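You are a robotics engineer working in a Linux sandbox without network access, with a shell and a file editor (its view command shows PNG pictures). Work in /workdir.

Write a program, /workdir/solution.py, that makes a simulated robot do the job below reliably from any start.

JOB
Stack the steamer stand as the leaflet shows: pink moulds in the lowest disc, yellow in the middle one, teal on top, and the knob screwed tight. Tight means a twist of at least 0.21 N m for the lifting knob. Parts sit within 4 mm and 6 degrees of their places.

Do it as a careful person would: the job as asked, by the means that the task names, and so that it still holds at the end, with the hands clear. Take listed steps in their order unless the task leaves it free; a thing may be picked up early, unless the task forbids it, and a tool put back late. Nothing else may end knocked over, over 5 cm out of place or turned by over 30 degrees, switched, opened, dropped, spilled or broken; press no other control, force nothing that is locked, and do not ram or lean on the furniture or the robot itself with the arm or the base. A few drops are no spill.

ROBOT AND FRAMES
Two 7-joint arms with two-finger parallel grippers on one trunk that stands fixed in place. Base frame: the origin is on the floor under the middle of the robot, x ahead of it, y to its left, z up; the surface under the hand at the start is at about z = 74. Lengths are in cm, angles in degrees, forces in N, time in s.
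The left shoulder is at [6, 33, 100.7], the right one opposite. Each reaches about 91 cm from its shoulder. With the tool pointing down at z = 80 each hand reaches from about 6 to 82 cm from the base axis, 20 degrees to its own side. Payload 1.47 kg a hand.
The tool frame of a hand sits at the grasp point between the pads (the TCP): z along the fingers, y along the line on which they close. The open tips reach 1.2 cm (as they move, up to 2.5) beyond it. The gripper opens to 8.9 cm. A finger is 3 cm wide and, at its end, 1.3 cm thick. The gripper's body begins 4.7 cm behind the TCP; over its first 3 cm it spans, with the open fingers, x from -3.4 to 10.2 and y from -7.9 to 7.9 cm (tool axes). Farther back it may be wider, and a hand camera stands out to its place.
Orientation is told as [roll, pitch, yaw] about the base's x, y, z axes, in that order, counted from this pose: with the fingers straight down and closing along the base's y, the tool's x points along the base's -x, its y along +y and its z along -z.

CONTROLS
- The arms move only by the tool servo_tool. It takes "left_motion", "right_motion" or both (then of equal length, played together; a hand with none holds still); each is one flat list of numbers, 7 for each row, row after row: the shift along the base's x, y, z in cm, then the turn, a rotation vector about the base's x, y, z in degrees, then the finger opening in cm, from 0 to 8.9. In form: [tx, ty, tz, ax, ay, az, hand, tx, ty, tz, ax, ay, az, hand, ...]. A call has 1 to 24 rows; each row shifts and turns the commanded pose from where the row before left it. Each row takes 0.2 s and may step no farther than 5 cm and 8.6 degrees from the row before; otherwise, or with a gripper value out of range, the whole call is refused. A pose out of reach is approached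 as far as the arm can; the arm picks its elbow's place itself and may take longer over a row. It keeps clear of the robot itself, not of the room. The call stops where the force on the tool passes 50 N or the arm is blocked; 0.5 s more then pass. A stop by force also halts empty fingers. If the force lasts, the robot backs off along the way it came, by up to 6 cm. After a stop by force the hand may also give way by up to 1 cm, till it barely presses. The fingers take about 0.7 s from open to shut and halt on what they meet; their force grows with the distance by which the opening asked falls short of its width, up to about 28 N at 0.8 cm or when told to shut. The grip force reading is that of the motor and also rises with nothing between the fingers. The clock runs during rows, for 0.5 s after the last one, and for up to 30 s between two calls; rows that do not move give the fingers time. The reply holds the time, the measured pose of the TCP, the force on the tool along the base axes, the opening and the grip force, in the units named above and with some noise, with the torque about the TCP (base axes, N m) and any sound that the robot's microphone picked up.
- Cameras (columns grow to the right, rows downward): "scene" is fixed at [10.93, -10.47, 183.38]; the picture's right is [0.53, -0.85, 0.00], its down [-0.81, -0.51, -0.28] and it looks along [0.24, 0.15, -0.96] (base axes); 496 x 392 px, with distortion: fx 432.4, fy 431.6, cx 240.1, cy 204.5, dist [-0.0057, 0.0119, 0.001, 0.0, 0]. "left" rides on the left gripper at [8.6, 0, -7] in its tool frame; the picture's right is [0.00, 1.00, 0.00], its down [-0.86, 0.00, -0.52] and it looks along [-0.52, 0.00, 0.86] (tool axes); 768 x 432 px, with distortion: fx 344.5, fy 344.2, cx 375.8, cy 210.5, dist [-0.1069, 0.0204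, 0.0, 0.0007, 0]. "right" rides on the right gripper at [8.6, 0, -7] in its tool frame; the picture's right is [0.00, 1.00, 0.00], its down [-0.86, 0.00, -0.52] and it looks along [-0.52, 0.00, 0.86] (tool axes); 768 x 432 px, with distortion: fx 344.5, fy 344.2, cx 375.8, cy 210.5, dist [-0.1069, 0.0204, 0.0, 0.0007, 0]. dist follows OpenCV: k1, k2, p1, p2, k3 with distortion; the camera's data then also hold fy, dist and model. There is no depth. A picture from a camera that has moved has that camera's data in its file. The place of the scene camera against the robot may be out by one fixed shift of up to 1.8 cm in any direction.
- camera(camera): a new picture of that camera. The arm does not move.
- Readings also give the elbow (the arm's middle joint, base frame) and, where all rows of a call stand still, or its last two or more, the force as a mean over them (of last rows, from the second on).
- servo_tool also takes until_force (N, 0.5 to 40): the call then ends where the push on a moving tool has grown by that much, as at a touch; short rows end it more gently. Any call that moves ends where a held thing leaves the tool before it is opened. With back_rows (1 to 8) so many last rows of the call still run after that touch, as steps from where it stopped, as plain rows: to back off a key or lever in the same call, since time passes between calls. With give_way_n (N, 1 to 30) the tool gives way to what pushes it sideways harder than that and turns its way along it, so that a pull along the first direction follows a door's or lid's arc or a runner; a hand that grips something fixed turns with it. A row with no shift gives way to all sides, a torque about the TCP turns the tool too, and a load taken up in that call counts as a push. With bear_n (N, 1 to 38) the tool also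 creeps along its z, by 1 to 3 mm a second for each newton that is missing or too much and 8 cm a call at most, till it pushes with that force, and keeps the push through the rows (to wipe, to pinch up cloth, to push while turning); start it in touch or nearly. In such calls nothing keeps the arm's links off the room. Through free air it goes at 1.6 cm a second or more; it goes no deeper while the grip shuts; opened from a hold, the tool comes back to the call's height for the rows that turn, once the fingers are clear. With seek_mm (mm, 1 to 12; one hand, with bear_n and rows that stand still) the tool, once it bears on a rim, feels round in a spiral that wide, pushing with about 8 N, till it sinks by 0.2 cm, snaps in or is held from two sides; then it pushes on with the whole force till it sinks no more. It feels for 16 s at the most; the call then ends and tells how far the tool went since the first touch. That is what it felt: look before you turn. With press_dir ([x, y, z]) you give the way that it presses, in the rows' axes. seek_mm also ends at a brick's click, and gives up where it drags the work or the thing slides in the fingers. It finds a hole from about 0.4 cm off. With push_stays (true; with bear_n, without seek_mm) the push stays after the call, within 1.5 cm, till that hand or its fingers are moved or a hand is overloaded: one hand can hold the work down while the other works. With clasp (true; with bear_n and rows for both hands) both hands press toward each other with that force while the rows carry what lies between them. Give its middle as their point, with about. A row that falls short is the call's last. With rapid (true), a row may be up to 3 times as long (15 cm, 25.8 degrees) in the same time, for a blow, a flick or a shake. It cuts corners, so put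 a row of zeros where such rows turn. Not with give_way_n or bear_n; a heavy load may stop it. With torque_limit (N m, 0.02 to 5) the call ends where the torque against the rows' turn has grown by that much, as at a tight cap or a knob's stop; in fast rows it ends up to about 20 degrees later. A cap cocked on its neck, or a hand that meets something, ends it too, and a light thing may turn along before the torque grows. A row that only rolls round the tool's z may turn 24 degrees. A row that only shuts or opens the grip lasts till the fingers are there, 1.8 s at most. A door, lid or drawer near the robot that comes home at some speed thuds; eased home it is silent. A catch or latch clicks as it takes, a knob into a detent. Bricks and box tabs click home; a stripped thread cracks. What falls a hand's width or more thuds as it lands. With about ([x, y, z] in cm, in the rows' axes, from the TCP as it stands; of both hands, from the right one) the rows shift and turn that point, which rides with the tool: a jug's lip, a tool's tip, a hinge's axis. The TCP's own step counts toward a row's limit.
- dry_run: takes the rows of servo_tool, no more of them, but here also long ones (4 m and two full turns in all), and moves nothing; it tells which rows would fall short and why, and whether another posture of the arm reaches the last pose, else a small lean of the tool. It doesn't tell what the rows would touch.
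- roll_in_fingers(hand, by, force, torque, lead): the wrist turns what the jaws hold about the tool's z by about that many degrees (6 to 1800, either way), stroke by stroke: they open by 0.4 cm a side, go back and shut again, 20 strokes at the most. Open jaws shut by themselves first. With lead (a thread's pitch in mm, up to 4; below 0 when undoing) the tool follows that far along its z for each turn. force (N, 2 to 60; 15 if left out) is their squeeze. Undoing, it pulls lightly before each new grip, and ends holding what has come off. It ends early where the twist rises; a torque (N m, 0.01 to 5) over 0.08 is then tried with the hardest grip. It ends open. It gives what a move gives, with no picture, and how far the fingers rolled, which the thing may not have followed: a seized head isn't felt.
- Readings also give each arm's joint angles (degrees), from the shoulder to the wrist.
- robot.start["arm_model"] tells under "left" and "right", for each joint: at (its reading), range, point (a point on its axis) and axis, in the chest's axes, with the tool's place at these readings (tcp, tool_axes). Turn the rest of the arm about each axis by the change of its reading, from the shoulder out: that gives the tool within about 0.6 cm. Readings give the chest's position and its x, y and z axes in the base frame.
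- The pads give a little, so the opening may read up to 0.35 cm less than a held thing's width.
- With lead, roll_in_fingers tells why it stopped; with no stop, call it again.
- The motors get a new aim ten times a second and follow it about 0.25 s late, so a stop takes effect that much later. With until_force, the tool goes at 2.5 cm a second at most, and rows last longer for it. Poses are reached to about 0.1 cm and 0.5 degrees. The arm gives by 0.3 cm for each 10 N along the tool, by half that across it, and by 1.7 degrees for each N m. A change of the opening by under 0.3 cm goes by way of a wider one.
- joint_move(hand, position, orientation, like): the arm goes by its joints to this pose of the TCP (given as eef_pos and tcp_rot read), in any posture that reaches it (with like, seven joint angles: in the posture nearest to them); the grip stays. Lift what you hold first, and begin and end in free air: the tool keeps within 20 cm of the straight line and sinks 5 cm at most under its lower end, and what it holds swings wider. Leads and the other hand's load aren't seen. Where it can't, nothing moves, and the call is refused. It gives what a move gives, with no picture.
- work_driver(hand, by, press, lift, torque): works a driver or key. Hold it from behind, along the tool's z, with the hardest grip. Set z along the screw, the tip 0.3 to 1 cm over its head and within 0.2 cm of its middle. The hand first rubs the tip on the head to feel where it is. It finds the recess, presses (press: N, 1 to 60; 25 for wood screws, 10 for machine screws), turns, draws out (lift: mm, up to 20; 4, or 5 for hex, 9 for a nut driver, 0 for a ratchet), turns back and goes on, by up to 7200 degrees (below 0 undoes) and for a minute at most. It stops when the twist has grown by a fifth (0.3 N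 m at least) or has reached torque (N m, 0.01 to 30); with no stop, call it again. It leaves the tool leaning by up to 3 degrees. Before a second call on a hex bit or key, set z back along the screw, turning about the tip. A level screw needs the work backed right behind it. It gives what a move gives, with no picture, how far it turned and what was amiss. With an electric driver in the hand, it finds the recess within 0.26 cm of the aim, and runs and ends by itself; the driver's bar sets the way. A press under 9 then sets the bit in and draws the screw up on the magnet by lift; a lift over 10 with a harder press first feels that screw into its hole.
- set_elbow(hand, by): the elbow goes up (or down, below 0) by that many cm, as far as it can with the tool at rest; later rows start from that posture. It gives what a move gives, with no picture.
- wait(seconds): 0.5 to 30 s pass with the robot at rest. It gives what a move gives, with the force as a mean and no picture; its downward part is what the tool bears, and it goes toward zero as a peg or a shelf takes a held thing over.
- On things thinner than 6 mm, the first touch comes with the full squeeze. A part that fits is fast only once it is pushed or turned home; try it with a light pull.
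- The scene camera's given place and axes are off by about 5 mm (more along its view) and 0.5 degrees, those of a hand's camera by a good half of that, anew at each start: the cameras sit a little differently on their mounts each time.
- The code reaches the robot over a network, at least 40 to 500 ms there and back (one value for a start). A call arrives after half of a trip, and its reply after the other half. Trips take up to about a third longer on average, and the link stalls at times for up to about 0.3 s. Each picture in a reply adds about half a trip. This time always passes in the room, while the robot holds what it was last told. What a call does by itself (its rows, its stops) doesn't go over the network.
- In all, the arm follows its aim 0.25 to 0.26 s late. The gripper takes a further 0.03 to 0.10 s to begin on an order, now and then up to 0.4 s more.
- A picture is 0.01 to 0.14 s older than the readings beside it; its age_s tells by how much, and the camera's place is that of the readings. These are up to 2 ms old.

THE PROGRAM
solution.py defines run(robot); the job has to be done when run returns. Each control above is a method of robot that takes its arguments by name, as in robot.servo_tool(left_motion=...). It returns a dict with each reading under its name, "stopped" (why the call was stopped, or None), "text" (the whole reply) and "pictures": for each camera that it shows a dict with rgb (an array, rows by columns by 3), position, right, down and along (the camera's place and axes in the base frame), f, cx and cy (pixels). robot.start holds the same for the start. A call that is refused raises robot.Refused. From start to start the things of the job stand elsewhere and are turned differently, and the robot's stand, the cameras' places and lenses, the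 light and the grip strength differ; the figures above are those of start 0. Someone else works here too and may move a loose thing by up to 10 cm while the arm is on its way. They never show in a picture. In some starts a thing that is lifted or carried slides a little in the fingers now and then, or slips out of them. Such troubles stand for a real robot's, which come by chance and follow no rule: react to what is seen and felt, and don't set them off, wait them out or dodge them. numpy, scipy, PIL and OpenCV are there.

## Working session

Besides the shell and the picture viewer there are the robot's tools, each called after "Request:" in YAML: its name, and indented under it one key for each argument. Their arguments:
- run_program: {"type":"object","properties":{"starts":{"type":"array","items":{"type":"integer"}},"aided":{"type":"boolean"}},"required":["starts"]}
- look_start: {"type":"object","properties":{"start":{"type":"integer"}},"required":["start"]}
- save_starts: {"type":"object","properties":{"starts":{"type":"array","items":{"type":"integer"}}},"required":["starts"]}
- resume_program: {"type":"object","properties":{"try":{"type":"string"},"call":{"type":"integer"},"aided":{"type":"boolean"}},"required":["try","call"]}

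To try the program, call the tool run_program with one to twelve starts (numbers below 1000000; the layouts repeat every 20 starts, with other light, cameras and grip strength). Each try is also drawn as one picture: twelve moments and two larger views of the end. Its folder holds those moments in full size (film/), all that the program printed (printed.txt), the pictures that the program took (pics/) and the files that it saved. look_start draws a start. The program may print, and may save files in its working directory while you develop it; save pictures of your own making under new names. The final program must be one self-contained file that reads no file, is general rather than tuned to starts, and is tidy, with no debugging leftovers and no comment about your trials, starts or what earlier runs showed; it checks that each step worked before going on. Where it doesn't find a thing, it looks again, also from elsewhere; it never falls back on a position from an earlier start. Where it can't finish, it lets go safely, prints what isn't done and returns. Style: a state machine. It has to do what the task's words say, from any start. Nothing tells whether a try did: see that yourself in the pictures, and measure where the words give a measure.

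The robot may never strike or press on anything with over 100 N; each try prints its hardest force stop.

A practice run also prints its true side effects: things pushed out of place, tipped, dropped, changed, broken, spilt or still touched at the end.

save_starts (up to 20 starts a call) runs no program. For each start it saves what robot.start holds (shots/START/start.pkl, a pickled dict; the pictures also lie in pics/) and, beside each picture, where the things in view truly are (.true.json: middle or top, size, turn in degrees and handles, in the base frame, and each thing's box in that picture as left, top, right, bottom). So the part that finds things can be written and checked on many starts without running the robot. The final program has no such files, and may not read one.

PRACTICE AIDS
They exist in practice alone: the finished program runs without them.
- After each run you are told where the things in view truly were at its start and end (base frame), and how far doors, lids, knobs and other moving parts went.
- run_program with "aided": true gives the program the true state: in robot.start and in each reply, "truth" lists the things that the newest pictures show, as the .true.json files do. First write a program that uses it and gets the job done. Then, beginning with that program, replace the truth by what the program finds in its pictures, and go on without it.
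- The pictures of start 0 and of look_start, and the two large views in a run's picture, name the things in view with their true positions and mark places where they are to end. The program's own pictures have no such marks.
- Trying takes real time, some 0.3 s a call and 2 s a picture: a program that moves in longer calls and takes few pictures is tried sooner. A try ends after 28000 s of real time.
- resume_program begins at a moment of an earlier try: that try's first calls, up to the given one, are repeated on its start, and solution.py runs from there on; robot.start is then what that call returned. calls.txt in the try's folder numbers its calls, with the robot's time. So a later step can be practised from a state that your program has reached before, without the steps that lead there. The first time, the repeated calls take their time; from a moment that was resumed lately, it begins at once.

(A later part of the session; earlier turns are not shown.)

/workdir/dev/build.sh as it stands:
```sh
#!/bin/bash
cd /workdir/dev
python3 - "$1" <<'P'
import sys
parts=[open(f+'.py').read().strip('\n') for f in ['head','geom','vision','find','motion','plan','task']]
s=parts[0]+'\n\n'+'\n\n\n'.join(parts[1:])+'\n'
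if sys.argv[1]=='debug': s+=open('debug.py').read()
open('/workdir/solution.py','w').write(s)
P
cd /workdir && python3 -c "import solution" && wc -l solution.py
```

```bash
cd /workdir; ls runs/015_start41; cat runs/015_start41/printed.txt | cut -c1-220 | head -50; cut -c1-230 runs/015_start41/log.txt | head -170; cat dev/debug.py dev/dig.py
```

```text
calls.txt
film
film.png
log.txt
meta.pkl
model_0399.pkl
model_0424.pkl
model_0476.pkl
pics
printed.txt
solution.py
[263] PLAN
   errand left sleeve [68.73 47.57 74.28] lean 0 cost 0.0 hole None [54.29  4.16 77.6 ] w -43 cpu 0.2
[263] APPROACH
   pic 2
[265] GRASP
   glide True [5, 3, 437] [13, 5, 216] [1, 9, -3]
   part sleeve [68.78 47.62 74.33] tilt 0.0 q 0.83 misturn 0.0 open 3.19 16.4
[278] CARRY
   elbow left [ 15.8   39.84 128.16] -> [ 12.62  36.51 129.54] [110. -14. -74. 114. -14.  70.  12.]
   unwind left [ 158.  -38. -111.   95.  -37.   73.   24.] -> [ 38.  -3.  -7. 115.  -0.  68.   1.] [ 45.56   9.52  99.95   0.    -0.1  149.9 ] 5 s
[290] AIM
   pic 3
   held q 0.67 [-0.01 -0.03  4.04] d [-0.04 -0.13 -0.01] swing 0.0
   stack True [54.29  4.15] [57.5] q 0.72 sh 0.95 dz -0.01 tilt 0.8
[290] THREAD
   pic 4
   held q 0.68 [-0.01 -0.03  4.04] d [ 0.  0. -0.] swing 0.0
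   stack True [54.28  4.16] [57.49] q 0.71 sh 0.95 dz 0.01 tilt 0.9
   glide True [1, 3, 338] [5, 1, 289] [3, 0, 238] [2, 1, 166] [3, 1, 129] [3, 4, 57] [-7, 4, -1]
   left [-0.07  0.04  6.18 -0.2  -0.1   0.2 ] F [ 0.  -0.7 -0.2] j [ 36.  21.  -6. 101.   2.  58.  -0.] w 1
[307] FEEL_WAY
   pic 5
   held q 0.70 [-0.   -0.04  4.03] d [ 0.   -0.01 -0.01] swing 0.0
   glide True [-2, 6, 416] [3, 5, 200] [0, 3, 8]
   left [-0.07 -0.01  0.16 -0.4   0.2   0.3 ] F [0.4 3.  0.4] j [ 36.  26.  -6. 105.   3.  49.  -0.] w 1
The sleeve part test; lifting it and trying again.
[316] CARRY
[317] AIM
   pic 6
   held q 0.70 [-0.01 -0.04  4.03] d [-0.    0.01  0.01] swing 0.0
   stack True [54.27  4.16] [57.5] q 0.72 sh 0.95 dz -0.01 tilt 0.9
[317] THREAD
   pic 7
   held q 0.71 [-0.01 -0.04  4.03] d [-0. -0.  0.] swing 0.0
   stack True [54.27  4.15] [57.54] q 0.72 sh 0.95 dz -0.01 tilt 0.9
   ! left [ 54.24   4.11  90.26  -0.3   -0.4  150.1 ] -> [ 54.15   4.07  89.67   0.06  -0.16 149.84] F [-1.3  1.4 -0.9] o 3.19 j [ 35.  21.  -5. 100.   2.  59.  -0.] stopped in row 4 (left hand): the force on the tool changed by a
   glide False [2, -2, 345] [3, 14, 296] [2, 9, 230] [5, -5, 185] [0, -8, 123] [3, -3, 61] [-2, 0, 43]
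   left [-0.02  0.    6.61 -0.2  -0.4   0.1 ] F [-1.3  1.4 -0.9] j [ 35.  21.  -5. 100.   2.  59.  -0.] w 1
[332] FEEL_WAY
   pic 8
   held q 0.68 [-0.   -0.04  4.03] d [ 0.01 -0.   -0.01] swing 0.0
   bear (5.0, 0) [ 0.01  0.02 -0.95  0.1   0.1   0.  ] []
   pic 9
   held q 0.70 [ 0.   -0.04  4.02] d [ 0. -0. -0.] swing 0.0
   glide True [-4, 1, 368] [-2, 0, 188] [-4, 0, 6]
   left [-0.05  0.02  0.14 -0.1  -0.3   0.1 ] F [ 0.5  0.2 -0.5] j [ 35.  26.  -4. 104.   2.  50.  -0.] w 1
The sleeve part test; lifting it and trying again.
[342] CARRY
[343] AIM
   pic 10
   held q 0.71 [ 0.01 -0.04  4.02] d [0.01 0.   0.  ] swing 0.0
   stack True [54.29  4.15] [57.5] q 0.72 sh 0.95 dz -0.01 tilt 0.9
[343] THREAD
   pic 11
   held q 0.70 [ 0.   -0.04  4.02] d [-0.  0.  0.] swing 0.0
   stack True [54.3   4.15] [57.5] q 0.72 sh 0.95 dz -0.00 tilt 0.8
   ! left [ 54.27   4.13  90.28   0.     0.1  150.  ] -> [ 54.3    4.09  89.86  -0.18  -0.12 150.08] F [-0.1  0.6  0.4] o 3.19 j [ 34.  21.  -4. 101.   2.  58.  -0.] stopped in row 3 (left hand): the force on the tool changed by a
   glide False [-7, -10, 339] [-1, 2, 289] [6, 9, 235] [8, 6, 166] [4, -5, 106] [-5, 3, 63] [0, 2, 46]
   left [-0.    0.02  6.63  0.1   0.1   0.  ] F [-0.1  0.6  0.4] j [ 34.  21.  -4. 101.   2.  58.  -0.] w 1
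[359] FEEL_WAY
   pic 12
   held q 0.70 [-0.01 -0.04  4.03] d [-0.01 -0.    0.  ] swing 0.0
   bear (5.0, 0) [ 0.02 -0.01 -0.01  0.   -0.1   0.  ] []
   pic 13
   held q 0.70 [-0.03 -0.04  4.04] d [-0.03 -0.    0.01] swing -0.0
   ! left [ 54.11   4.27  83.26   0.2    3.6  150.  ] -> [ 54.29   4.12  90.27   0.     0.   150.  ] F [ 0.7 -0.9  0.9] o 3.19 j [ 34.  24.  -3. 110.   2.  43.  -1.] the left tool went since the first touch: [-0.19, 0.13, -7.01] |
   bear (5.0, 3) [-0.18  0.15 -7.01  0.2   3.6   0.  ] [' [-0.19, 0.13, -7.01]\nchest position: [-0.02, 0.0, 100.7]\nchest axes: [[1.0, 0.0, 0.0], [0.0, 1.0, 0.0], [0.0, 0.0, 1.0]]\nstopped in row 6 (left hand): it sank and bears 
   pic 14
   held q 0.59 [-0.05 -0.03  4.05] d [-0.01  0.01  0.01] swing 0.0
   left [-0.16  0.16 -0.39  0.3   3.6   0.  ] F [ 0.7 -0.9  0.9] j [ 34.  24.  -3. 110.   2.  43.  -1.] w 1
The sleeve part test; lifting it and trying again.
[372] CARRY
[374] AIM
   pic 15
   held q 0.74 [-0.06 -0.04  4.06] d [-0.01 -0.    0.01] swing -0.0
   stack True [54.29  4.15] [57.49] q 0.71 sh 0.95 dz -0.00 tilt 0.8
[374] THREAD
   pic 16
   held q 0.74 [-0.06 -0.04  4.07] d [-0.  0.  0.] swing -0.0
   stack True [54.29  4.15] [57.49] q 0.71 sh 0.95 dz -0.01 tilt 0.9
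   glide True [1, 5, 347] [-3, -6, 285] [-1, 3, 230] [-3, 5, 166] [-2, -3, 125] [-2, 4, 54] [-4, 2, -9]
   left [-0.04  0.02  6.13 -0.2  -0.1   0.  ] F [ 0.6 -0.1  0. ] j [ 33.  21.  -3. 101.   1.  58.   0.] w 1
[389] FEEL_WAY
   pic 17
   held q 0.76 [-0.06 -0.04  4.06] d [-0. -0. -0.] swing 0.0
   glide True [-10, 7, 400] [-3, 0, 199] [-11, 7, -5]
   left [-0.09  0.07  0.03  0.1  -0.    0.  ] F [-4.4  3.2  1.8] j [ 33.  26.  -2. 104.   1.  50.   0.] w 1
[395] RELEASE
[400] CHECK
   pic 18
Placed: sleeve.
   stack True [54.27  4.14] [57.52] q 0.71 sh 1.00 dz 0.05 tilt 0.3
   part sleeve [54.34  4.1  77.64] tilt 1.6 q 0.80 misturn 0.0 open 4.87 0.1
[400] TURN_DISC
[400] PLAN
   errand left disc [63.23 33.5  74.44] lean 0 cost 0.0 hole None [54.27  4.14 80.6 ] w -31 cpu 0.2
[400] APPROACH
   pic 19
[405] GRASP
   glide True [-6, -3, 417] [-3, 0, 211] [-2, -2, 9]
   part disc [63.31 33.46 74.4 ] tilt 0.0 q 0.85 misturn 0.0 open 3.28 20.4
[418] CARRY
   ! left [ 47.06   8.2   94.14  -0.3    0.3  128.1 ] -> [ 39.28  -3.92  93.9   -0.    -0.   118.29] F [-0.1 -1.3  0.1] o 2.49 j [ 27.   3.   4. 118.  -0.  59. -20.] stopped in row 16 (left hand): the held thing left the tool; the
   travel failed left [ 47.06   8.2   94.14  -0.3    0.3  128.1 ] [ 39.28  -3.92  93.9   -0.    -0.   118.29]
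[423] CARRY
[423] LOST
The disc part has slipped out; looking for it.
   pic 20
[424] PLAN
   errand left disc [38.87  8.82 74.74] lean 0 cost 0.0 hole None [54.27  4.14 80.6 ] w 6 cpu 0.2
[424] APPROACH
   pic 21
[431] GRASP
   glide True [-71, 38, 424] [-38, 33, 221] [6, 6, -2]
   part disc [38.85  8.76 74.78] tilt 11.7 q 0.93 misturn 0.0 open 3.2 16.5
[445] CARRY
[448] AIM
   pic 22
   held q 0.84 [-0.04 -0.04  2.98] d [-0.04 -0.11 -0.02] swing 0.0
   stack True [54.4   4.05] [57.58] q 0.61 sh 0.63 dz -0.19 tilt 0.6
[448] THREAD
   pic 23
   held q 0.82 [-0.04 -0.03  2.97] d [ 0.  0. -0.] swing 0.0
   ! left [ 54.43   4.04  90.64   0.1    0.1  132.9 ] -> [ 54.25   3.47  90.42   0.03  -0.05 132.4 ] F [-0.7 -0.2  0.3] o 3.2 j [ 20.  21.  12. 100.  -5.  59. -13.] stopped in row 5 (left hand): the force on the tool changed by as
   glide False [12, 35, 349] [-2, 21, 287] [-2, 20, 232] [1, 5, 187]
   left [ 0.01  0.05  6.99 -0.03  0.21 -0.19] F [-0.7 -0.2  0.3] j [ 20.  21.  12. 100.  -5.  59. -13.] w -16
[462] FEEL_WAY
   pic 24
   held q 0.82 [-0.04 -0.03  2.98] d [-0. -0.  0.] swing -0.0
   bear (5.0, 0) [-0.06  0.02 -0.84  0.1   0.    0.1 ] []
   pic 25
   held q 0.83 [-0.04 -0.04  2.98] d [ 0. -0.  0.] swing -0.0
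   ! left [ 54.29   4.13  83.59   0.2   -0.1  133.  ] -> [ 54.37   4.06  89.8    0.2    0.1  133.  ] F [ 0.5 -0.1 -0.3] o 3.2 j [ 20.  27.  12. 104.  -7.  50. -12.] the left tool went since the first touch: [-0.09, 0.08, -5.75] | 
   bear (5.0, 3) [-0.08  0.07 -6.21  0.   -0.2   0.  ] [' [-0.09, 0.08, -5.75]\nchest position: [-0.02, 0.0, 100.7]\nchest axes: [[1.0, 0.0, 0.0], [0.0, 1.0, 0.0], [0.0, 0.0, 1.0]]\nstopped in row 6 (left hand): it sank and bears 
   pic 26
   held q 0.83 [-0.04 -0.03  2.97] d [-0.  0. -0.] swing -0.0
   left [-0.13  0.14 -0.06  0.07  0.01 -0.09] F [ 0.5 -0.1 -0.3] j [ 20.  27.  12. 104.  -7.  50. -12.] w -16
[472] RELEASE
[477] CHECK
   pic 27
Placed: disc.
   stack True [54.29  4.14] [57.58 12.44] q 0.92 sh 0.97 dz 0.01 tilt 0.2
   part disc [54.3   4.14 80.61] tilt 0.2 q 0.92 misturn -0.1 open 4.79 0.1
[477] TURN_DISC


# ---- debug only
import pickle, time
np.set_printoptions(precision=2, suppress=True, linewidth=200)
_META = []
import builtins
say = builtins.print
def print(*a):
    with open("log.txt", "a") as f: say(*a, file=f)
_JOB = [None]
def _t(): return max(a.reply["time"] for a in _JOB[0].arms)
def _wrap_state(name):
    f = getattr(Job, name)
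    def g(self):
        _JOB[0] = self; c = time.process_time(); n = len(_META)
        print(f"[{_t():.0f}] {name.upper()}")
        r = f(self)
        if name == "plan" and self.errand and self.errand.arm and r is State.APPROACH:
            e = self.errand; print("   errand", e.arm.name, e.part.kind, e.part.place, "lean", e.lean, "cost %.1f" % e.cost, "hole", e.target.hole, e.target.place, "w %.0f" % e.arm.winding(e.pick), "cpu %.1f" % (time.process_time() - c))
        if name == "calibrate": print("   mounts", [a.mount for a in self.arms], [(p.kind, p.place[:2].round(0).tolist()) for p in self.parts], None if self.leaflet is None else self.leaflet[:2, 3])
        if name in ("check", "grasp"):
            p = self.part; print("   part", p.kind, p.place, "tilt %.1f" % tilt_of(p.pose), "q %.2f" % p.quality, "misturn %.1f" % self.stack.misturn(self.stack.top), "open", self.arm.read("opening"), self.arm.read("gripper_force"))
        if name in ("seat", "thread", "set_down", "feel_way"):
            a = self.arm; e = a.measured() - self.goal; print("   left", e, "F", a.read("force"), "j", a.read("joint angles").round(0), "w %.0f" % a.winding(a.aim))
        if r in (State.PLAN, State.SCREW):
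            keep = {k: v for k, v in self.__dict__.items() if k in ("parts", "vacated", "leaflet")}
            keep = {k: [(p.kind, p.pose) for p in v] if isinstance(v, list) else v for k, v in keep.items()}
            keep.update(stack=self.stack and dict(self.stack.__dict__), mounts=[a.mount for a in self.arms], aims=[a.aim for a in self.arms], time=_t())
            pickle.dump(keep, open("model_%04d.pkl" % _t(), "wb"))
        return r
    setattr(Job, name, g)
for _s in State:
    if _s is not State.END: _wrap_state(_s.name.lower())
_look = Arm.look
def _look2(self):
    v = _look(self); j = _JOB[0]
    _META.append(dict(hand=self.name, tool=v.tool, opening=v.opening, mount=self.mount.copy(), time=_t(), held=self.held and (self.held.kind, self.held.pose.copy()),
                      stack=j.stack and pickle.loads(pickle.dumps(j.stack.__dict__)), leaflet=j.leaflet))
    pickle.dump(_META, open("meta.pkl", "wb")); print("   pic", len(_META) - 1)
    return v
Arm.look = _look2
_play = Arm.play
def _play2(self, aims, **o):
    ok = _play(self, aims, **o); r = self.reply
    extra = [l for l in r["text"].split("\n") if not l.startswith(("left_", "right_", "chest", "time", "truth", "left joints", "right joints")) and l.strip()]
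    if not ok or any("sound" in l or "heard" in l for l in extra): print("   !", self.name, self.measured(), "->", aims[-1], "F", self.read("force"), "o", self.read("opening"), "j", self.read("joint angles").round(0), " | ".join(extra)[:260])
    return ok
Arm.play = _play2
_glide = Arm.glide
def _glide2(self, goal, *a):
    errs = []; feel = self.feel
    def f(*b):
        ok = feel(*b); errs.append(((self.measured() - goal)[:3] * 100).round().astype(int).tolist()); return ok
    self.feel = f; ok = _glide(self, goal, *a); del self.feel
    print("   glide", ok, *errs); return ok
Arm.glide = _glide2
_elbow = Arm.raise_elbow
def _elbow2(self, *a):
    r = self.reply; e = self.read("elbow"); _elbow(self, *a)
    if r is not self.reply: print("   elbow", self.name, e, "->", self.read("elbow"), self.read("joint angles").round(0))
Arm.raise_elbow = _elbow2
_travel = Arm.travel
def _travel2(self, goal, obs):
    ok = _travel(self, goal, obs)
    if not ok: print("   travel failed", self.name, self.aim, goal)
    return ok
Arm.travel = _travel2
_unwind = Arm.unwind
def _unwind2(self, goal, obs):
    j = self.read("joint angles").round(0); t = _t(); _unwind(self, goal, obs)
    print("   unwind", self.name, j, "->", self.read("joint angles").round(0), self.aim, "%.0f s" % (_t() - t))
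Arm.unwind = _unwind2
_bear = Arm.bear
def _bear2(self, *a):
    p = self.measured(); _bear(self, *a); print("   bear", a, self.measured() - p, self.reply["text"].split("first touch:")[1:])
Arm.bear = _bear2
_locate = Stack.locate
def _locate2(self, view, blockers=()):
    ok = _locate(self, view, blockers); f = refine(view, self.shape(self.top), self.pose(self.top), LOOSE, blockers)
    print("   stack", ok, self.centre, np.array(self.turns), "q %.2f sh %.2f" % (f.quality, f.share), "dz %.2f tilt %.1f" % (f.pose[2, 3] - self.pose(self.top)[2, 3], tilt_of(f.pose))); return ok
Stack.locate = _locate2
_fit_held = fit_held
def fit_held(view, part):
    f = _fit_held(view, part); p = np.linalg.inv(view.tool) @ f.pose
    print("   held q %.2f" % f.quality, p[:3, 3], "d", p[:3, 3] - part.pose[:3, 3], "swing %.1f" % math.degrees(math.asin(p[0, 2]) - math.asin(part.pose[0, 2]))); return f
_fit_mount = fit_mount
def fit_mount(s, shape):
    r = _fit_mount(s, shape); print("   mount", len(s), r[0], "misfit %.2f" % r[1]); return r
_run = run
def run(robot):
    roll = robot.roll_in_fingers
    class R:
        def __getattr__(self, k): return getattr(robot, k)
        def roll_in_fingers(self, **k):
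            r = roll(**k); print("   roll", " | ".join(l for l in r["text"].split("\n") if not l.startswith(("chest", "truth", "left_" if k["hand"] == "right" else "right_")))); return r
    _run(R())
import sys,re,glob,numpy as np
for pat in sys.argv[1:]:
  for d in sorted(glob.glob('runs/'+pat+'*')):
    L=open(d+'/log.txt' if __import__('os').path.exists(d+'/log.txt') else d+'/printed.txt').read().split('\n'); t='0'; st=''; out=[]; n=0; hq=[];sq=[];mis=[];el=0; kind=''
    for l in L:
        m=re.match(r'\[(\d+)\] (\w+)',l)
        if m:
            t,st=m.groups()
            if st in('SEARCH','LOST','GIVE_UP','SET_DOWN') or (st=='FIND_STAND' and n): out.append(f'{t} {st}')
            continue
        if l.startswith('Placed'): n+=1
        elif l.startswith('   errand'):
            kind=l.split()[2]; lean=int(re.search(r'lean (\S+)',l)[1]); c=float(re.search(r'cost (\S+)',l)[1])
            if c>9 or abs(lean)>10: out.append(f'{t}'+l[9:60]+' c%.0f'%c)
        elif l.startswith('   held'):
            q=float(l.split()[2]); hq.append(q); dd=np.array(re.search(r' d \[(.*?)\]',l)[1].split(),float); sw=float(l.split()[-1])
            if np.linalg.norm(dd)>0.35 or abs(sw)>2 or q<0.55: out.append(f'{t} {st} {kind} slid {dd} {sw} q{q}')
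        elif l.startswith('   stack'):
            q=float(re.search(r' q (\S+)',l)[1]); sq.append(q)
            if 'False' in l or q<0.55: out.append(f'{t} {st} {kind}'+l[2:110])
        elif l.startswith('   part') and st=='CHECK': mis.append(float(re.search(r'misturn (\S+)',l)[1]))
        elif l.startswith('   elbow'): el+=1
        elif l.startswith('   !'):
            if 'as much as was asked' not in l or st not in('SEAT','THREAD','SET_DOWN') or 'sound' in l: out.append(f'{t} {st} {kind} '+re.sub(r'\s+',' ',l)[:330])
        elif l.startswith('   roll'): out.append('roll '+' '.join(re.findall(r'eef_pos: (\[.*?\])',l)+re.findall(r'rolled: (\S+)',l)+re.findall(r'stopped: (.*)',l)))
        elif l.startswith('   travel'): out.append(f'{t} {st} '+re.sub(r'\s+',' ',l))
        elif l and not l.startswith('   '): out.append(f'{t} {l[:110]}')
    print('==',d[5:],'placed',n,'t',t,'heldq %.2f stackq %.2f'%(min(hq or [0]),min(sq or [0])),'misturn',max(map(abs,mis or [0])),'elbow',el)
    lim=int(__import__('os').environ.get('N',14))
    for o in (out if len(out)<=lim else out[:lim-3]+['...']+out[-3:]): print('  ',o)
```

```bash
cd /workdir; dev/build.sh debug; cp solution.py dev/sol_016.py; sed -i "s/if 'as much as was asked' not in l or st not in('SEAT','THREAD','SET_DOWN') or 'sound' in l:/if st=='FEEL_WAY' and 'first touch' in l: out.append(f'{t} seek {kind} '+l.split('first touch:')[1][:24])\n            elif 'as much as was asked' not in l or st not in('SEAT','THREAD','SET_DOWN') or 'sound' in l:/; s/elif l.startswith('   travel'):/elif l.startswith(('   travel','   unwind')):/" dev/dig.py; N=22 python3 dev/dig.py 015
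```

```text
1597 solution.py
== 015_start41 placed 2 t 477 heldq 0.59 stackq 0.61 misturn 0.1 elbow 1
   278 CARRY  unwind left [ 158. -38. -111. 95. -37. 73. 24.] -> [ 38. -3. -7. 115. -0. 68. 1.] [ 45.56 9.52 99.95 0. -0.1 149.9 ] 5 s
   307 The sleeve part test; lifting it and trying again.
   332 The sleeve part test; lifting it and trying again.
   359 seek sleeve  [-0.19, 0.13, -7.01] | 
   359 The sleeve part test; lifting it and trying again.
   418 CARRY disc  ! left [ 47.06 8.2 94.14 -0.3 0.3 128.1 ] -> [ 39.28 -3.92 93.9 -0. -0. 118.29] F [-0.1 -1.3 0.1] o 2.49 j [ 27. 3. 4. 118. -0. 59. -20.] stopped in row 16 (left hand): the held thing left the tool; the commanded pose is now the measured one
   418 CARRY  travel failed left [ 47.06 8.2 94.14 -0.3 0.3 128.1 ] [ 39.28 -3.92 93.9 -0. -0. 118.29]
   423 LOST
   423 The disc part has slipped out; looking for it.
   462 seek disc  [-0.09, 0.08, -5.75] | 
```

Request:
run_program:
  starts: [42,43,45,48,49,50,51,52]

```text
start 42: the program ran to its end; ended at 299 s after 142 calls; force stops 0; side effects: st sleeve1 is still touched; picture: runs/016_start42/film.png
truly, at the start (base frame, cm): steamer stand middle [49.9, 2.4, 81.0], turned 33.0 degrees; pink cake mould middle [46.5, 54.7, 75.6], turned 45.0 degrees; pink cake mould middle [49.9, 35.3, 76.0], turned -87.0 degrees; pink cake mould middle [42.5, -35.3, 76.0], turned -91.0 degrees; pink cake mould middle [50.8, -18.2, 76.0], turned -91.0 degrees; spacer sleeve middle [64.9, 55.2, 75.5], turned 66.0 degrees; steamer disc middle [62.6, 33.2, 75.2], turned -87.0 degrees; yellow cake mould middle [42.2, 26.3, 76.0], turned -87.0 degrees; yellow cake mould middle [49.5, 43.9, 76.0], turned -87.0 degrees; yellow cake mould middle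 [42.6, -26.7, 76.0], turned -91.0 degrees; yellow cake mould middle [50.7, -35.4, 76.0], turned -91.0 degrees; spacer sleeve middle [81.6, -30.9, 75.5], turned -170.0 degrees; steamer disc middle [63.3, -24.2, 75.2], turned -91.0 degrees; teal cake mould middle [40.4, 34.7, 76.0], turned 122.0 degrees; teal cake mould middle [50.4, 26.7, 76.0], turned -87.0 degrees; teal cake mould middle [42.6, -18.1, 76.0], turned -91.0 degrees
truly, at the end (base frame, cm): spacer sleeve middle [34.1, 38.9, 94.1], turned 114.0 degrees; steamer disc middle [62.6, 33.2, 75.2], turned -87.0 degrees; yellow cake mould middle [49.5, 43.9, 76.0], turned -87.0 degrees; yellow cake mould middle [42.6, -26.7, 76.0], turned -91.0 degrees; yellow cake mould middle [50.7, -35.4, 76.0], turned -91.0 degrees; spacer sleeve middle [81.6, -30.9, 75.5], turned -170.0 degrees; steamer disc middle [63.3, -24.2, 75.2], turned -91.0 degrees; teal cake mould middle [40.4, 34.7, 76.0], turned 122.0 degrees; teal cake mould middle [50.4, 26.7, 76.0], turned -87.0 degrees; teal cake mould middle [50.8, -26.8, 76.0], turned -91.0 degrees; lifting knob middle [64.7, -45.0, 75.6], turned -173.0 degrees; sleeve tray middle [54.4, 35.6, 74.6], turned -87.0 degrees; knob tray middle [55.3, -26.9, 74.6], turned -91.0 degrees

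start 43: the program ran to its end; ended at 1187 s after 472 calls; force stops 0; side effects: none; picture: runs/016_start43/film.png
truly, at the start (base frame, cm): steamer stand middle [55.0, 8.5, 81.0], turned 0.0 degrees; pink cake mould middle [42.1, 46.5, 76.0], turned -92.0 degrees; pink cake mould middle [50.0, 37.6, 76.0], turned -92.0 degrees; pink cake mould middle [42.3, -29.9, 76.0], turned -92.0 degrees; pink cake mould middle [50.1, -11.0, 76.0], turned -88.0 degrees; spacer sleeve middle [39.3, 11.8, 75.5], turned 166.0 degrees; steamer disc middle [62.3, 34.4, 75.2], turned -92.0 degrees; yellow cake mould middle [41.4, 29.4, 76.0], turned -92.0 degrees; yellow cake mould middle [50.3, 46.2, 76.0], turned -92.0 degrees; yellow cake mould middle [41.0, -20.1, 76.0], turned 174.0 degrees; yellow cake mould middle [50.7, -28.2, 76.0], turned -88.0 degrees; spacer sleeve middle [74.3, -42.7, 75.5], turned 136.0 degrees; steamer disc middle [62.8, -16.3, 75.2], turned -88.0 degrees; teal cake mould middle [41.8, 37.9, 76.0], turned -92.0 degrees; teal cake mould middle [49.6, 29.1, 76.0], turned -92.0 degrees; teal cake mould middle [40.8, -11.0, 76.0], turned 26.0 degrees
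truly, at the end (base frame, cm): steamer stand middle [54.9, 8.6, 81.0], turned 1.0 degrees; pink cake mould middle [58.4, 12.3, 76.7], turned -90.0 degrees; pink cake mould middle [51.3, 4.9, 76.7], turned 180.0 degrees; pink cake mould middle [51.2, 12.3, 76.7], turned 2.0 degrees; steamer disc middle [54.9, 8.6, 81.4], turned -135.0 degrees; yellow cake mould middle [59.9, 8.7, 81.3], turned -46.0 degrees; yellow cake mould middle [54.9, 13.7, 81.3], turned -92.0 degrees; yellow cake mould middle [49.9, 8.7, 81.3], turned -140.0 degrees; yellow cake mould middle [54.8, 3.4, 81.3], turned -86.0 degrees; spacer sleeve middle [54.9, 8.7, 83.7], turned 136.0 degrees; steamer disc middle [54.9, 8.6, 86.0], turned -91.0 degrees; teal cake mould middle [58.6, 4.9, 85.9], turned -91.0 degrees; teal cake mould middle [51.4, 12.2, 85.9], turned -123.0 degrees; teal cake mould middle [58.6, 12.3, 85.9], turned 33.0 degrees; teal cake mould middle [51.4, 5.1, 85.9], turned -88.0 degrees; lifting knob middle [54.9, 8.6, 88.4], turned 142.0 degrees

start 45: the program ran to its end; ended at 626 s after 225 calls; force stops 0; side effects: none; picture: runs/016_start45/film.png
truly, at the start (base frame, cm): steamer stand middle [57.8, 5.4, 81.0], turned -91.0 degrees; pink cake mould middle [46.3, 52.7, 75.6], turned 35.0 degrees; pink cake mould middle [56.5, 36.5, 76.0], turned -90.0 degrees; pink cake mould middle [48.3, -33.1, 76.0], turned -90.0 degrees; pink cake mould middle [56.5, -15.9, 76.0], turned -90.0 degrees; spacer sleeve middle [66.2, 48.0, 75.9], turned 56.0 degrees; steamer disc middle [69.0, 33.7, 75.2], turned -90.0 degrees; yellow cake mould middle [48.3, 27.9, 76.0], turned -90.0 degrees; yellow cake mould middle [56.5, 45.1, 76.0], turned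 -90.0 degrees; yellow cake mould middle [48.3, -24.5, 76.0], turned -90.0 degrees; yellow cake mould middle [57.5, -34.1, 76.0], turned 5.0 degrees; spacer sleeve middle [81.9, -30.1, 75.5], turned -64.0 degrees; steamer disc middle [69.0, -21.7, 75.2], turned -90.0 degrees; teal cake mould middle [48.3, 36.5, 76.0], turned -90.0 degrees; teal cake mould middle [61.7, 18.4, 75.6], turned 8.0 degrees; teal cake mould middle [41.3, -1.9, 75.6], turned 160.0 degrees
truly, at the end (base frame, cm): steamer stand middle [57.8, 5.4, 81.0], turned -91.0 degrees; pink cake mould middle [54.1, 1.9, 76.7], turned -30.0 degrees; pink cake mould middle [61.4, 9.0, 76.7], turned -91.0 degrees; pink cake mould middle [63.9, -44.9, 76.6], turned -171.0 degrees; pink cake mould middle [54.2, 9.2, 76.7], turned -76.0 degrees; spacer sleeve middle [66.2, 48.0, 75.9], turned 56.0 degrees; steamer disc middle [69.0, 33.7, 75.2], turned -90.0 degrees; yellow cake mould middle [48.3, 27.9, 76.0], turned -90.0 degrees; yellow cake mould middle [56.5, 45.1, 76.0], turned -90.0 degrees; yellow cake mould middle [48.3, -24.5, 76.0], turned -90.0 degrees; yellow cake mould middle [57.5, -34.1, 76.0], turned 5.0 degrees; spacer sleeve middle [81.9, -30.1, 75.5], turned -64.0 degrees; steamer disc middle [69.0, -21.7, 75.2], turned -90.0 degrees; teal cake mould middle [48.3, 36.5, 76.0], turned -90.0 degrees; teal cake mould middle [61.7, 18.4, 75.6], turned 8.0 degrees; teal cake mould middle [41.3, -1.9, 75.6], turned 160.0 degrees

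start 48: the program ran to its end; ended at 212 s after 90 calls; force stops 0; side effects: st pink1 is still touched; picture: runs/016_start48/film.png
truly, at the start (base frame, cm): steamer stand middle [52.5, 0.4, 81.0], turned -175.0 degrees; pink cake mould middle [44.5, 50.5, 75.6], turned 54.0 degrees; pink cake mould middle [46.5, 31.5, 76.0], turned -90.0 degrees; pink cake mould middle [35.0, -35.4, 76.0], turned -48.0 degrees; pink cake mould middle [45.4, -17.1, 76.0], turned -91.0 degrees; spacer sleeve middle [35.8, 50.6, 75.5], turned 25.0 degrees; steamer disc middle [59.0, 28.7, 75.2], turned -90.0 degrees; yellow cake mould middle [38.3, 22.9, 76.0], turned -90.0 degrees; yellow cake mould middle [46.5, 40.1, 76.0], turned -90.0 degrees; yellow cake mould middle [37.1, -25.6, 76.0], turned -91.0 degrees; yellow cake mould middle [45.1, -34.3, 76.0], turned -91.0 degrees; spacer sleeve middle [61.5, -37.6, 75.9], turned -16.0 degrees; steamer disc middle [57.8, -23.2, 75.2], turned -91.0 degrees; teal cake mould middle [38.3, 31.5, 76.0], turned -90.0 degrees; teal cake mould middle [47.1, 15.0, 75.6], turned 13.0 degrees; teal cake mould middle [37.2, -17.0, 76.0], turned -91.0 degrees
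truly, at the end (base frame, cm): steamer stand middle [52.5, 0.4, 81.0], turned -175.0 degrees; pink cake mould middle [34.1, 39.3, 94.3], turned 112.0 degrees; pink cake mould middle [46.5, 31.5, 76.0], turned -90.0 degrees; pink cake mould middle [56.4, -3.0, 76.7], turned -43.0 degrees; pink cake mould middle [48.5, 3.8, 76.7], turned -86.0 degrees; spacer sleeve middle [35.8, 50.6, 75.5], turned 25.0 degrees; steamer disc middle [59.0, 28.7, 75.2], turned -90.0 degrees; yellow cake mould middle [38.3, 22.9, 76.0], turned -90.0 degrees; yellow cake mould middle [46.5, 40.1, 76.0], turned -90.0 degrees; yellow cake mould middle [37.1, -25.6, 76.0], turned -91.0 degrees; yellow cake mould middle [45.1, -34.3, 76.0], turned -91.0 degrees; spacer sleeve middle [61.5, -37.6, 75.9], turned -16.0 degrees; steamer disc middle [57.8, -23.2, 75.2], turned -91.0 degrees; teal cake mould middle [38.3, 31.5, 76.0], turned -90.0 degrees; teal cake mould middle [47.1, 15.0, 75.6], turned 13.0 degrees; teal cake mould middle [37.2, -17.0, 76.0], turned -91.0 degrees

start 49: the program ran to its end; ended at 142 s after 56 calls; force stops 0; side effects: st pink1 is still touched; picture: runs/016_start49/film.png
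truly, at the start (base frame, cm): steamer stand middle [57.8, 8.9, 81.0], turned -63.0 degrees; pink cake mould middle [47.3, 60.0, 75.6], turned -30.0 degrees; pink cake mould middle [56.5, 41.5, 76.0], turned -90.0 degrees; pink cake mould middle [48.3, -28.1, 76.0], turned -90.0 degrees; pink cake mould middle [56.5, -10.9, 76.0], turned -90.0 degrees; spacer sleeve middle [73.9, 16.8, 75.5], turned 147.0 degrees; steamer disc middle [69.0, 38.7, 75.2], turned -90.0 degrees; yellow cake mould middle [50.1, 32.3, 76.0], turned 5.0 degrees; yellow cake mould middle [56.5, 50.1, 76.0], turned -90.0 degrees; yellow cake mould middle [48.3, -19.5, 76.0], turned -90.0 degrees; yellow cake mould middle [55.5, -27.5, 76.0], turned 80.0 degrees; spacer sleeve middle [69.9, -38.4, 75.5], turned -32.0 degrees; steamer disc middle [69.0, -16.7, 75.2], turned -90.0 degrees; teal cake mould middle [48.3, 41.5, 76.0], turned -90.0 degrees; teal cake mould middle [60.5, 25.4, 75.6], turned -104.0 degrees; teal cake mould middle [48.3, -10.9, 76.0], turned -90.0 degrees
truly, at the end (base frame, cm): steamer stand middle [57.8, 8.9, 81.0], turned -63.0 degrees; pink cake mould middle [33.9, 39.3, 94.3], turned 4.0 degrees; pink cake mould middle [56.5, 41.5, 76.0], turned -90.0 degrees; pink cake mould middle [48.3, -28.1, 76.0], turned -90.0 degrees; pink cake mould middle [56.5, -10.9, 76.0], turned -90.0 degrees; spacer sleeve middle [73.9, 16.8, 75.5], turned 147.0 degrees; steamer disc middle [69.0, 38.7, 75.2], turned -90.0 degrees; yellow cake mould middle [50.1, 32.3, 76.0], turned 5.0 degrees; yellow cake mould middle [56.5, 50.1, 76.0], turned -90.0 degrees; yellow cake mould middle [48.3, -19.5, 76.0], turned -90.0 degrees; yellow cake mould middle [55.5, -27.5, 76.0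], turned 80.0 degrees; spacer sleeve middle [69.9, -38.4, 75.5], turned -32.0 degrees; steamer disc middle [69.0, -16.7, 75.2], turned -90.0 degrees; teal cake mould middle [48.3, 41.5, 76.0], turned -90.0 degrees; teal cake mould middle [60.5, 25.4, 75.6], turned -104.0 degrees; teal cake mould middle [48.3, -10.9, 76.0], turned -90.0 degrees

start 50: the program ran to its end; ended at 1056 s after 395 calls; force stops 0; side effects: none; picture: runs/016_start50/film.png
truly, at the start (base frame, cm): steamer stand middle [45.9, -3.5, 81.0], turned -79.0 degrees; pink cake mould middle [44.8, 50.5, 75.6], turned -18.0 degrees; pink cake mould middle [46.5, 31.5, 76.0], turned -90.0 degrees; pink cake mould middle [35.8, -41.5, 76.0], turned 119.0 degrees; pink cake mould middle [44.9, -24.4, 76.0], turned -88.0 degrees; spacer sleeve middle [50.2, 9.9, 75.5], turned 165.0 degrees; steamer disc middle [59.0, 28.7, 75.2], turned -90.0 degrees; yellow cake mould middle [38.3, 22.9, 76.0], turned -90.0 degrees; yellow cake mould middle [46.5, 40.1, 76.0], turned -90.0 degrees; yellow cake mould middle [36.9, -33.3, 76.0], turned -88.0 degrees; yellow cake mould middle [45.6, -44.3, 76.0], turned -7.0 degrees; spacer sleeve middle [82.1, -33.5, 75.5], turned 41.0 degrees; steamer disc middle [57.5, -29.8, 75.2], turned -88.0 degrees; teal cake mould middle [38.3, 31.5, 76.0], turned -90.0 degrees; teal cake mould middle [56.7, 13.2, 75.6], turned 85.0 degrees; teal cake mould middle [36.7, -24.7, 76.0], turned -88.0 degrees
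truly, at the end (base frame, cm): steamer stand middle [45.9, -3.5, 81.0], turned -79.0 degrees; pink cake mould middle [43.0, -7.8, 76.7], turned -73.0 degrees; pink cake mould middle [41.6, -0.7, 76.7], turned -169.0 degrees; pink cake mould middle [48.7, 0.6, 76.7], turned -78.0 degrees; steamer disc middle [45.9, -3.6, 81.4], turned -124.0 degrees; yellow cake mould middle [46.9, -8.6, 81.3], turned -95.0 degrees; yellow cake mould middle [46.1, 43.4, 77.0], turned -145.0 degrees; yellow cake mould middle [50.9, -2.7, 81.3], turned -123.0 degrees; yellow cake mould middle [44.9, 1.4, 81.3], turned 20.0 degrees; spacer sleeve middle [82.1, -33.5, 75.5], turned 41.0 degrees; steamer disc middle [57.5, -29.8, 75.2], turned -88.0 degrees; teal cake mould middle [38.3, 31.5, 76.0], turned -90.0 degrees; teal cake mould middle [56.7, 13.2, 75.6], turned 85.0 degrees; teal cake mould middle [36.7, -24.7, 76.0], turned -88.0 degrees; teal cake mould middle [45.1, -33.0, 76.0], turned -88.0 degrees; lifting knob middle [71.8, -29.9, 75.6], turned 131.0 degrees

start 51: the program ran to its end; ended at 190 s after 70 calls; force stops 0; side effects: st pink2 is still touched; picture: runs/016_start51/film.png
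truly, at the start (base frame, cm): steamer stand middle [59.0, 5.7, 81.0], turned 58.0 degrees; pink cake mould middle [43.0, 46.8, 76.0], turned -173.0 degrees; pink cake mould middle [50.9, 35.9, 76.0], turned -90.0 degrees; pink cake mould middle [43.3, -33.1, 76.0], turned -90.0 degrees; pink cake mould middle [51.5, -15.9, 76.0], turned -90.0 degrees; spacer sleeve middle [63.8, 46.3, 75.9], turned -11.0 degrees; steamer disc middle [63.4, 33.1, 75.2], turned -90.0 degrees; yellow cake mould middle [43.6, 25.6, 76.0], turned 166.0 degrees; yellow cake mould middle [52.2, 46.4, 76.0], turned -58.0 degrees; yellow cake mould middle [43.3, -24.5, 76.0], turned -90.0 degrees; yellow cake mould middle [51.2, -36.2, 76.0], turned 108.0 degrees; spacer sleeve middle [63.8, -44.2, 75.5], turned -49.0 degrees; steamer disc middle [64.0, -21.7, 75.2], turned -90.0 degrees; teal cake mould middle [42.7, 35.9, 76.0], turned -90.0 degrees; teal cake mould middle [50.9, 27.3, 76.0], turned -90.0 degrees; teal cake mould middle [40.9, -3.5, 75.6], turned -8.0 degrees
truly, at the end (base frame, cm): steamer stand middle [59.0, 5.7, 81.0], turned 58.0 degrees; pink cake mould middle [43.0, 46.8, 76.0], turned -173.0 degrees; pink cake mould middle [33.9, 39.2, 94.5], turned 7.0 degrees; pink cake mould middle [60.2, 0.7, 76.7], turned -107.0 degrees; pink cake mould middle [51.5, -15.9, 76.0], turned -90.0 degrees; spacer sleeve middle [63.8, 46.3, 75.9], turned -11.0 degrees; steamer disc middle [63.4, 33.1, 75.2], turned -90.0 degrees; yellow cake mould middle [43.6, 25.6, 76.0], turned 166.0 degrees; yellow cake mould middle [52.2, 46.4, 76.0], turned -58.0 degrees; yellow cake mould middle [43.3, -24.5, 76.0], turned -90.0 degrees; yellow cake mould middle [51.2, -36.2, 76.0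], turned 108.0 degrees; spacer sleeve middle [63.8, -44.2, 75.5], turned -49.0 degrees; steamer disc middle [64.0, -21.7, 75.2], turned -90.0 degrees; teal cake mould middle [42.7, 35.9, 76.0], turned -90.0 degrees; teal cake mould middle [50.9, 27.3, 76.0], turned -90.0 degrees; teal cake mould middle [40.9, -3.5, 75.6], turned -8.0 degrees

start 52: the program ran to its end; ended at 1029 s after 466 calls; force stops 0; side effects: none; picture: runs/016_start52/film.png
truly, at the start (base frame, cm): steamer stand middle [51.0, -5.7, 81.0], turned -87.0 degrees; pink cake mould middle [48.0, 44.9, 75.6], turned 82.0 degrees; pink cake mould middle [46.5, 26.5, 76.0], turned -90.0 degrees; pink cake mould middle [38.3, -43.1, 76.0], turned -90.0 degrees; pink cake mould middle [46.5, -25.9, 76.0], turned -90.0 degrees; spacer sleeve middle [44.8, 7.7, 75.5], turned -162.0 degrees; steamer disc middle [59.0, 23.7, 75.2], turned -90.0 degrees; yellow cake mould middle [38.3, 17.9, 76.0], turned -90.0 degrees; yellow cake mould middle [46.5, 35.1, 76.0], turned -90.0 degrees; yellow cake mould middle [37.0, -33.4, 76.0], turned 103.0 degrees; yellow cake mould middle [46.5, -43.1, 76.0], turned -90.0 degrees; spacer sleeve middle [65.1, -13.3, 75.5], turned -119.0 degrees; steamer disc middle [59.0, -31.7, 75.2], turned -90.0 degrees; teal cake mould middle [38.3, 26.5, 76.0], turned -90.0 degrees; teal cake mould middle [57.4, 8.5, 75.6], turned 54.0 degrees; teal cake mould middle [38.3, -25.9, 76.0], turned -90.0 degrees
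truly, at the end (base frame, cm): steamer stand middle [51.0, -5.7, 81.0], turned -87.0 degrees; pink cake mould middle [54.5, -1.8, 76.7], turned -89.0 degrees; pink cake mould middle [54.9, -9.1, 76.7], turned -102.0 degrees; pink cake mould middle [47.2, -2.2, 76.7], turned 3.0 degrees; steamer disc middle [51.0, -5.7, 81.4], turned -134.0 degrees; yellow cake mould middle [51.2, -10.9, 81.3], turned -91.0 degrees; yellow cake mould middle [56.2, -5.6, 81.3], turned -90.0 degrees; yellow cake mould middle [46.0, -5.7, 81.3], turned 59.0 degrees; yellow cake mould middle [50.9, -0.5, 81.3], turned -73.0 degrees; steamer disc middle [51.0, -5.7, 86.0], turned -88.0 degrees; teal cake mould middle [47.4, -2.3, 85.9], turned -89.0 degrees; teal cake mould middle [47.7, -9.4, 85.9], turned 56.0 degrees; teal cake mould middle [54.6, -1.9, 85.9], turned -103.0 degrees; teal cake mould middle [54.9, -9.2, 85.9], turned -88.0 degrees; lifting knob middle [51.0, -5.7, 88.4], turned 128.0 degrees; knob tray middle [51.0, -34.5, 74.6], turned -90.0 degrees
```

```bash
cd /workdir; N=12 python3 dev/dig.py 016 | cut -c1-260
```

```text
== 016_start42 placed 4 t 295 heldq 0.58 stackq 0.61 misturn 0.0 elbow 4
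   288 CARRY: the robot refused a call: it found no way there; nothing moved
   295 GIVE_UP
   295 Not done: stopped at the sleeve.
== 016_start43 placed 16 t 1182 heldq 0.66 stackq 0.60 misturn 2.1 elbow 3
   198 APPROACH  unwind right [ 140. 2. -130. 139. -6. 51. -32.] -> [ 11. -3. -4. 113. -7. 78. -37.] [ 48.61 -30.76 100.34 0. -10. -134.9 ] 8 s
   746 FEEL_WAY disc slid [-0.03 -0.   -0.  ] 2.1 q0.82
   746 seek disc  [-0.46, -0.29, -1.61] |
   roll [54.88, 8.65, 91.48] 1080.0
   roll [54.88, 8.64, 91.29] 890.0
   roll [54.89, 8.66, 91.21] 208.0 the twist at the wrist rose to the torque asked for
== 016_start45 placed 3 t 616 heldq 0.70 stackq 0.66 misturn 0.0 elbow 4
   162 CARRY pink  ! right [ 48.82 -32.43 94.29 -0.1 -9.8 -224.8 ] -> [ 61.56 1.56 93.9 0.1 -10.1 -225.69] F [-0.5 0.8 -0.1] o 4.54 j [ 33. -1. -36. 121. 7. 67. 40.] stopped in row 9 (right hand): the held thing left the tool; the commanded pose is now the mea
   162 CARRY  travel failed right [ 48.82 -32.43 94.29 -0.1 -9.8 -224.8 ] [ 61.56 1.56 93.9 0.1 -10.1 -225.69]
   165 LOST
   165 The pink part has slipped out; looking for it.
   190 CARRY  unwind left [ 158. -50. -112. 77. -37. 82. 87.] -> [ 45. -3. -21. 114. 9. 73. 66.] [ 45.25 11.93 100.33 0.2 -10.2 224.3 ] 6 s
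   264 SEARCH
   268 SEARCH
   280 The pink part is not where it was seen; looking for it again.
   289 SEARCH
   ...
   610 SEARCH
   616 GIVE_UP
   616 Not done: stopped at the pink.
== 016_start48 placed 2 t 208 heldq 0.65 stackq 0.65 misturn 0.0 elbow 3
   200 CARRY: the robot refused a call: it found no way there; nothing moved
   208 GIVE_UP
   208 Not done: stopped at the pink.
== 016_start49 placed 0 t 139 heldq 0.00 stackq 0.76 misturn 0 elbow 3
   110 CARRY pink  ! left [ 47.8 59.28 93.98 -0.1 -9.9 254.8 ] -> [ 59.59 14.06 93.9 0.1 -10. 251.94] F [ 1.5 -1.7 1. ] o 4.53 j [ 114. -14. -146. 106. -1. 70. 43.] stopped in row 9 (left hand): the held thing left the tool; the commanded pose is now the measu
   110 CARRY  travel failed left [ 47.8 59.28 93.98 -0.1 -9.9 254.8 ] [ 59.59 14.06 93.9 0.1 -10. 251.94]
   113 LOST
   113 The pink part has slipped out; looking for it.
   132 CARRY: the robot refused a call: it found no way there; nothing moved
   139 GIVE_UP
   139 Not done: stopped at the pink.
== 016_start50 placed 9 t 1047 heldq 0.50 stackq 0.65 misturn 1.4 elbow 7
   130 AIM pink slid [ 0.07 -0.09 -0.91] 0.0 q0.5
   130 SEAT pink slid [-0.02 -0.01  0.02] 0.0 q0.53
   288 SEAT pink slid [-0.15 -0.01 -0.17] 3.0 q0.63
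   367 seek sleeve  [-0.21, 0.06, -2.77] | 
   394 No good grip on the disc part; trying again.
   410 The disc part is not where it was seen; looking for it again.
   499 CARRY yellow  ! left [ 47.18 33.84 93.91 0. 0.2 194. ] -> [ 50.96 -2.62 93.9 -0.2 0.1 190.51] F [-0.2 -0.9 -0.3] o 4.6 j [ 2. -9. -3. 132. -1. 57. 13.] heard: thud | stopped in row 9 (left hand): the held thing left the tool; the commanded pose is now t
   499 CARRY  travel failed left [ 47.18 33.84 93.91 0. 0.2 194. ] [ 50.96 -2.62 93.9 -0.2 0.1 190.51]
   501 LOST
   ...
   1033 SEARCH
   1047 GIVE_UP
   1047 Not done: stopped at the yellow.
== 016_start51 placed 1 t 185 heldq 0.74 stackq 0.73 misturn 0.0 elbow 4
   177 CARRY: the robot refused a call: it found no way there; nothing moved
   185 GIVE_UP
   185 Not done: stopped at the pink.
== 016_start52 placed 16 t 1026 heldq 0.70 stackq 0.58 misturn 1.9 elbow 3
   roll [51.03, -5.71, 91.19] 1060.0
   roll [51.0, -5.66, 91.08] 900.0
   roll [50.99, -5.77, 91.15] 208.0 the twist at the wrist rose to the torque asked for
```

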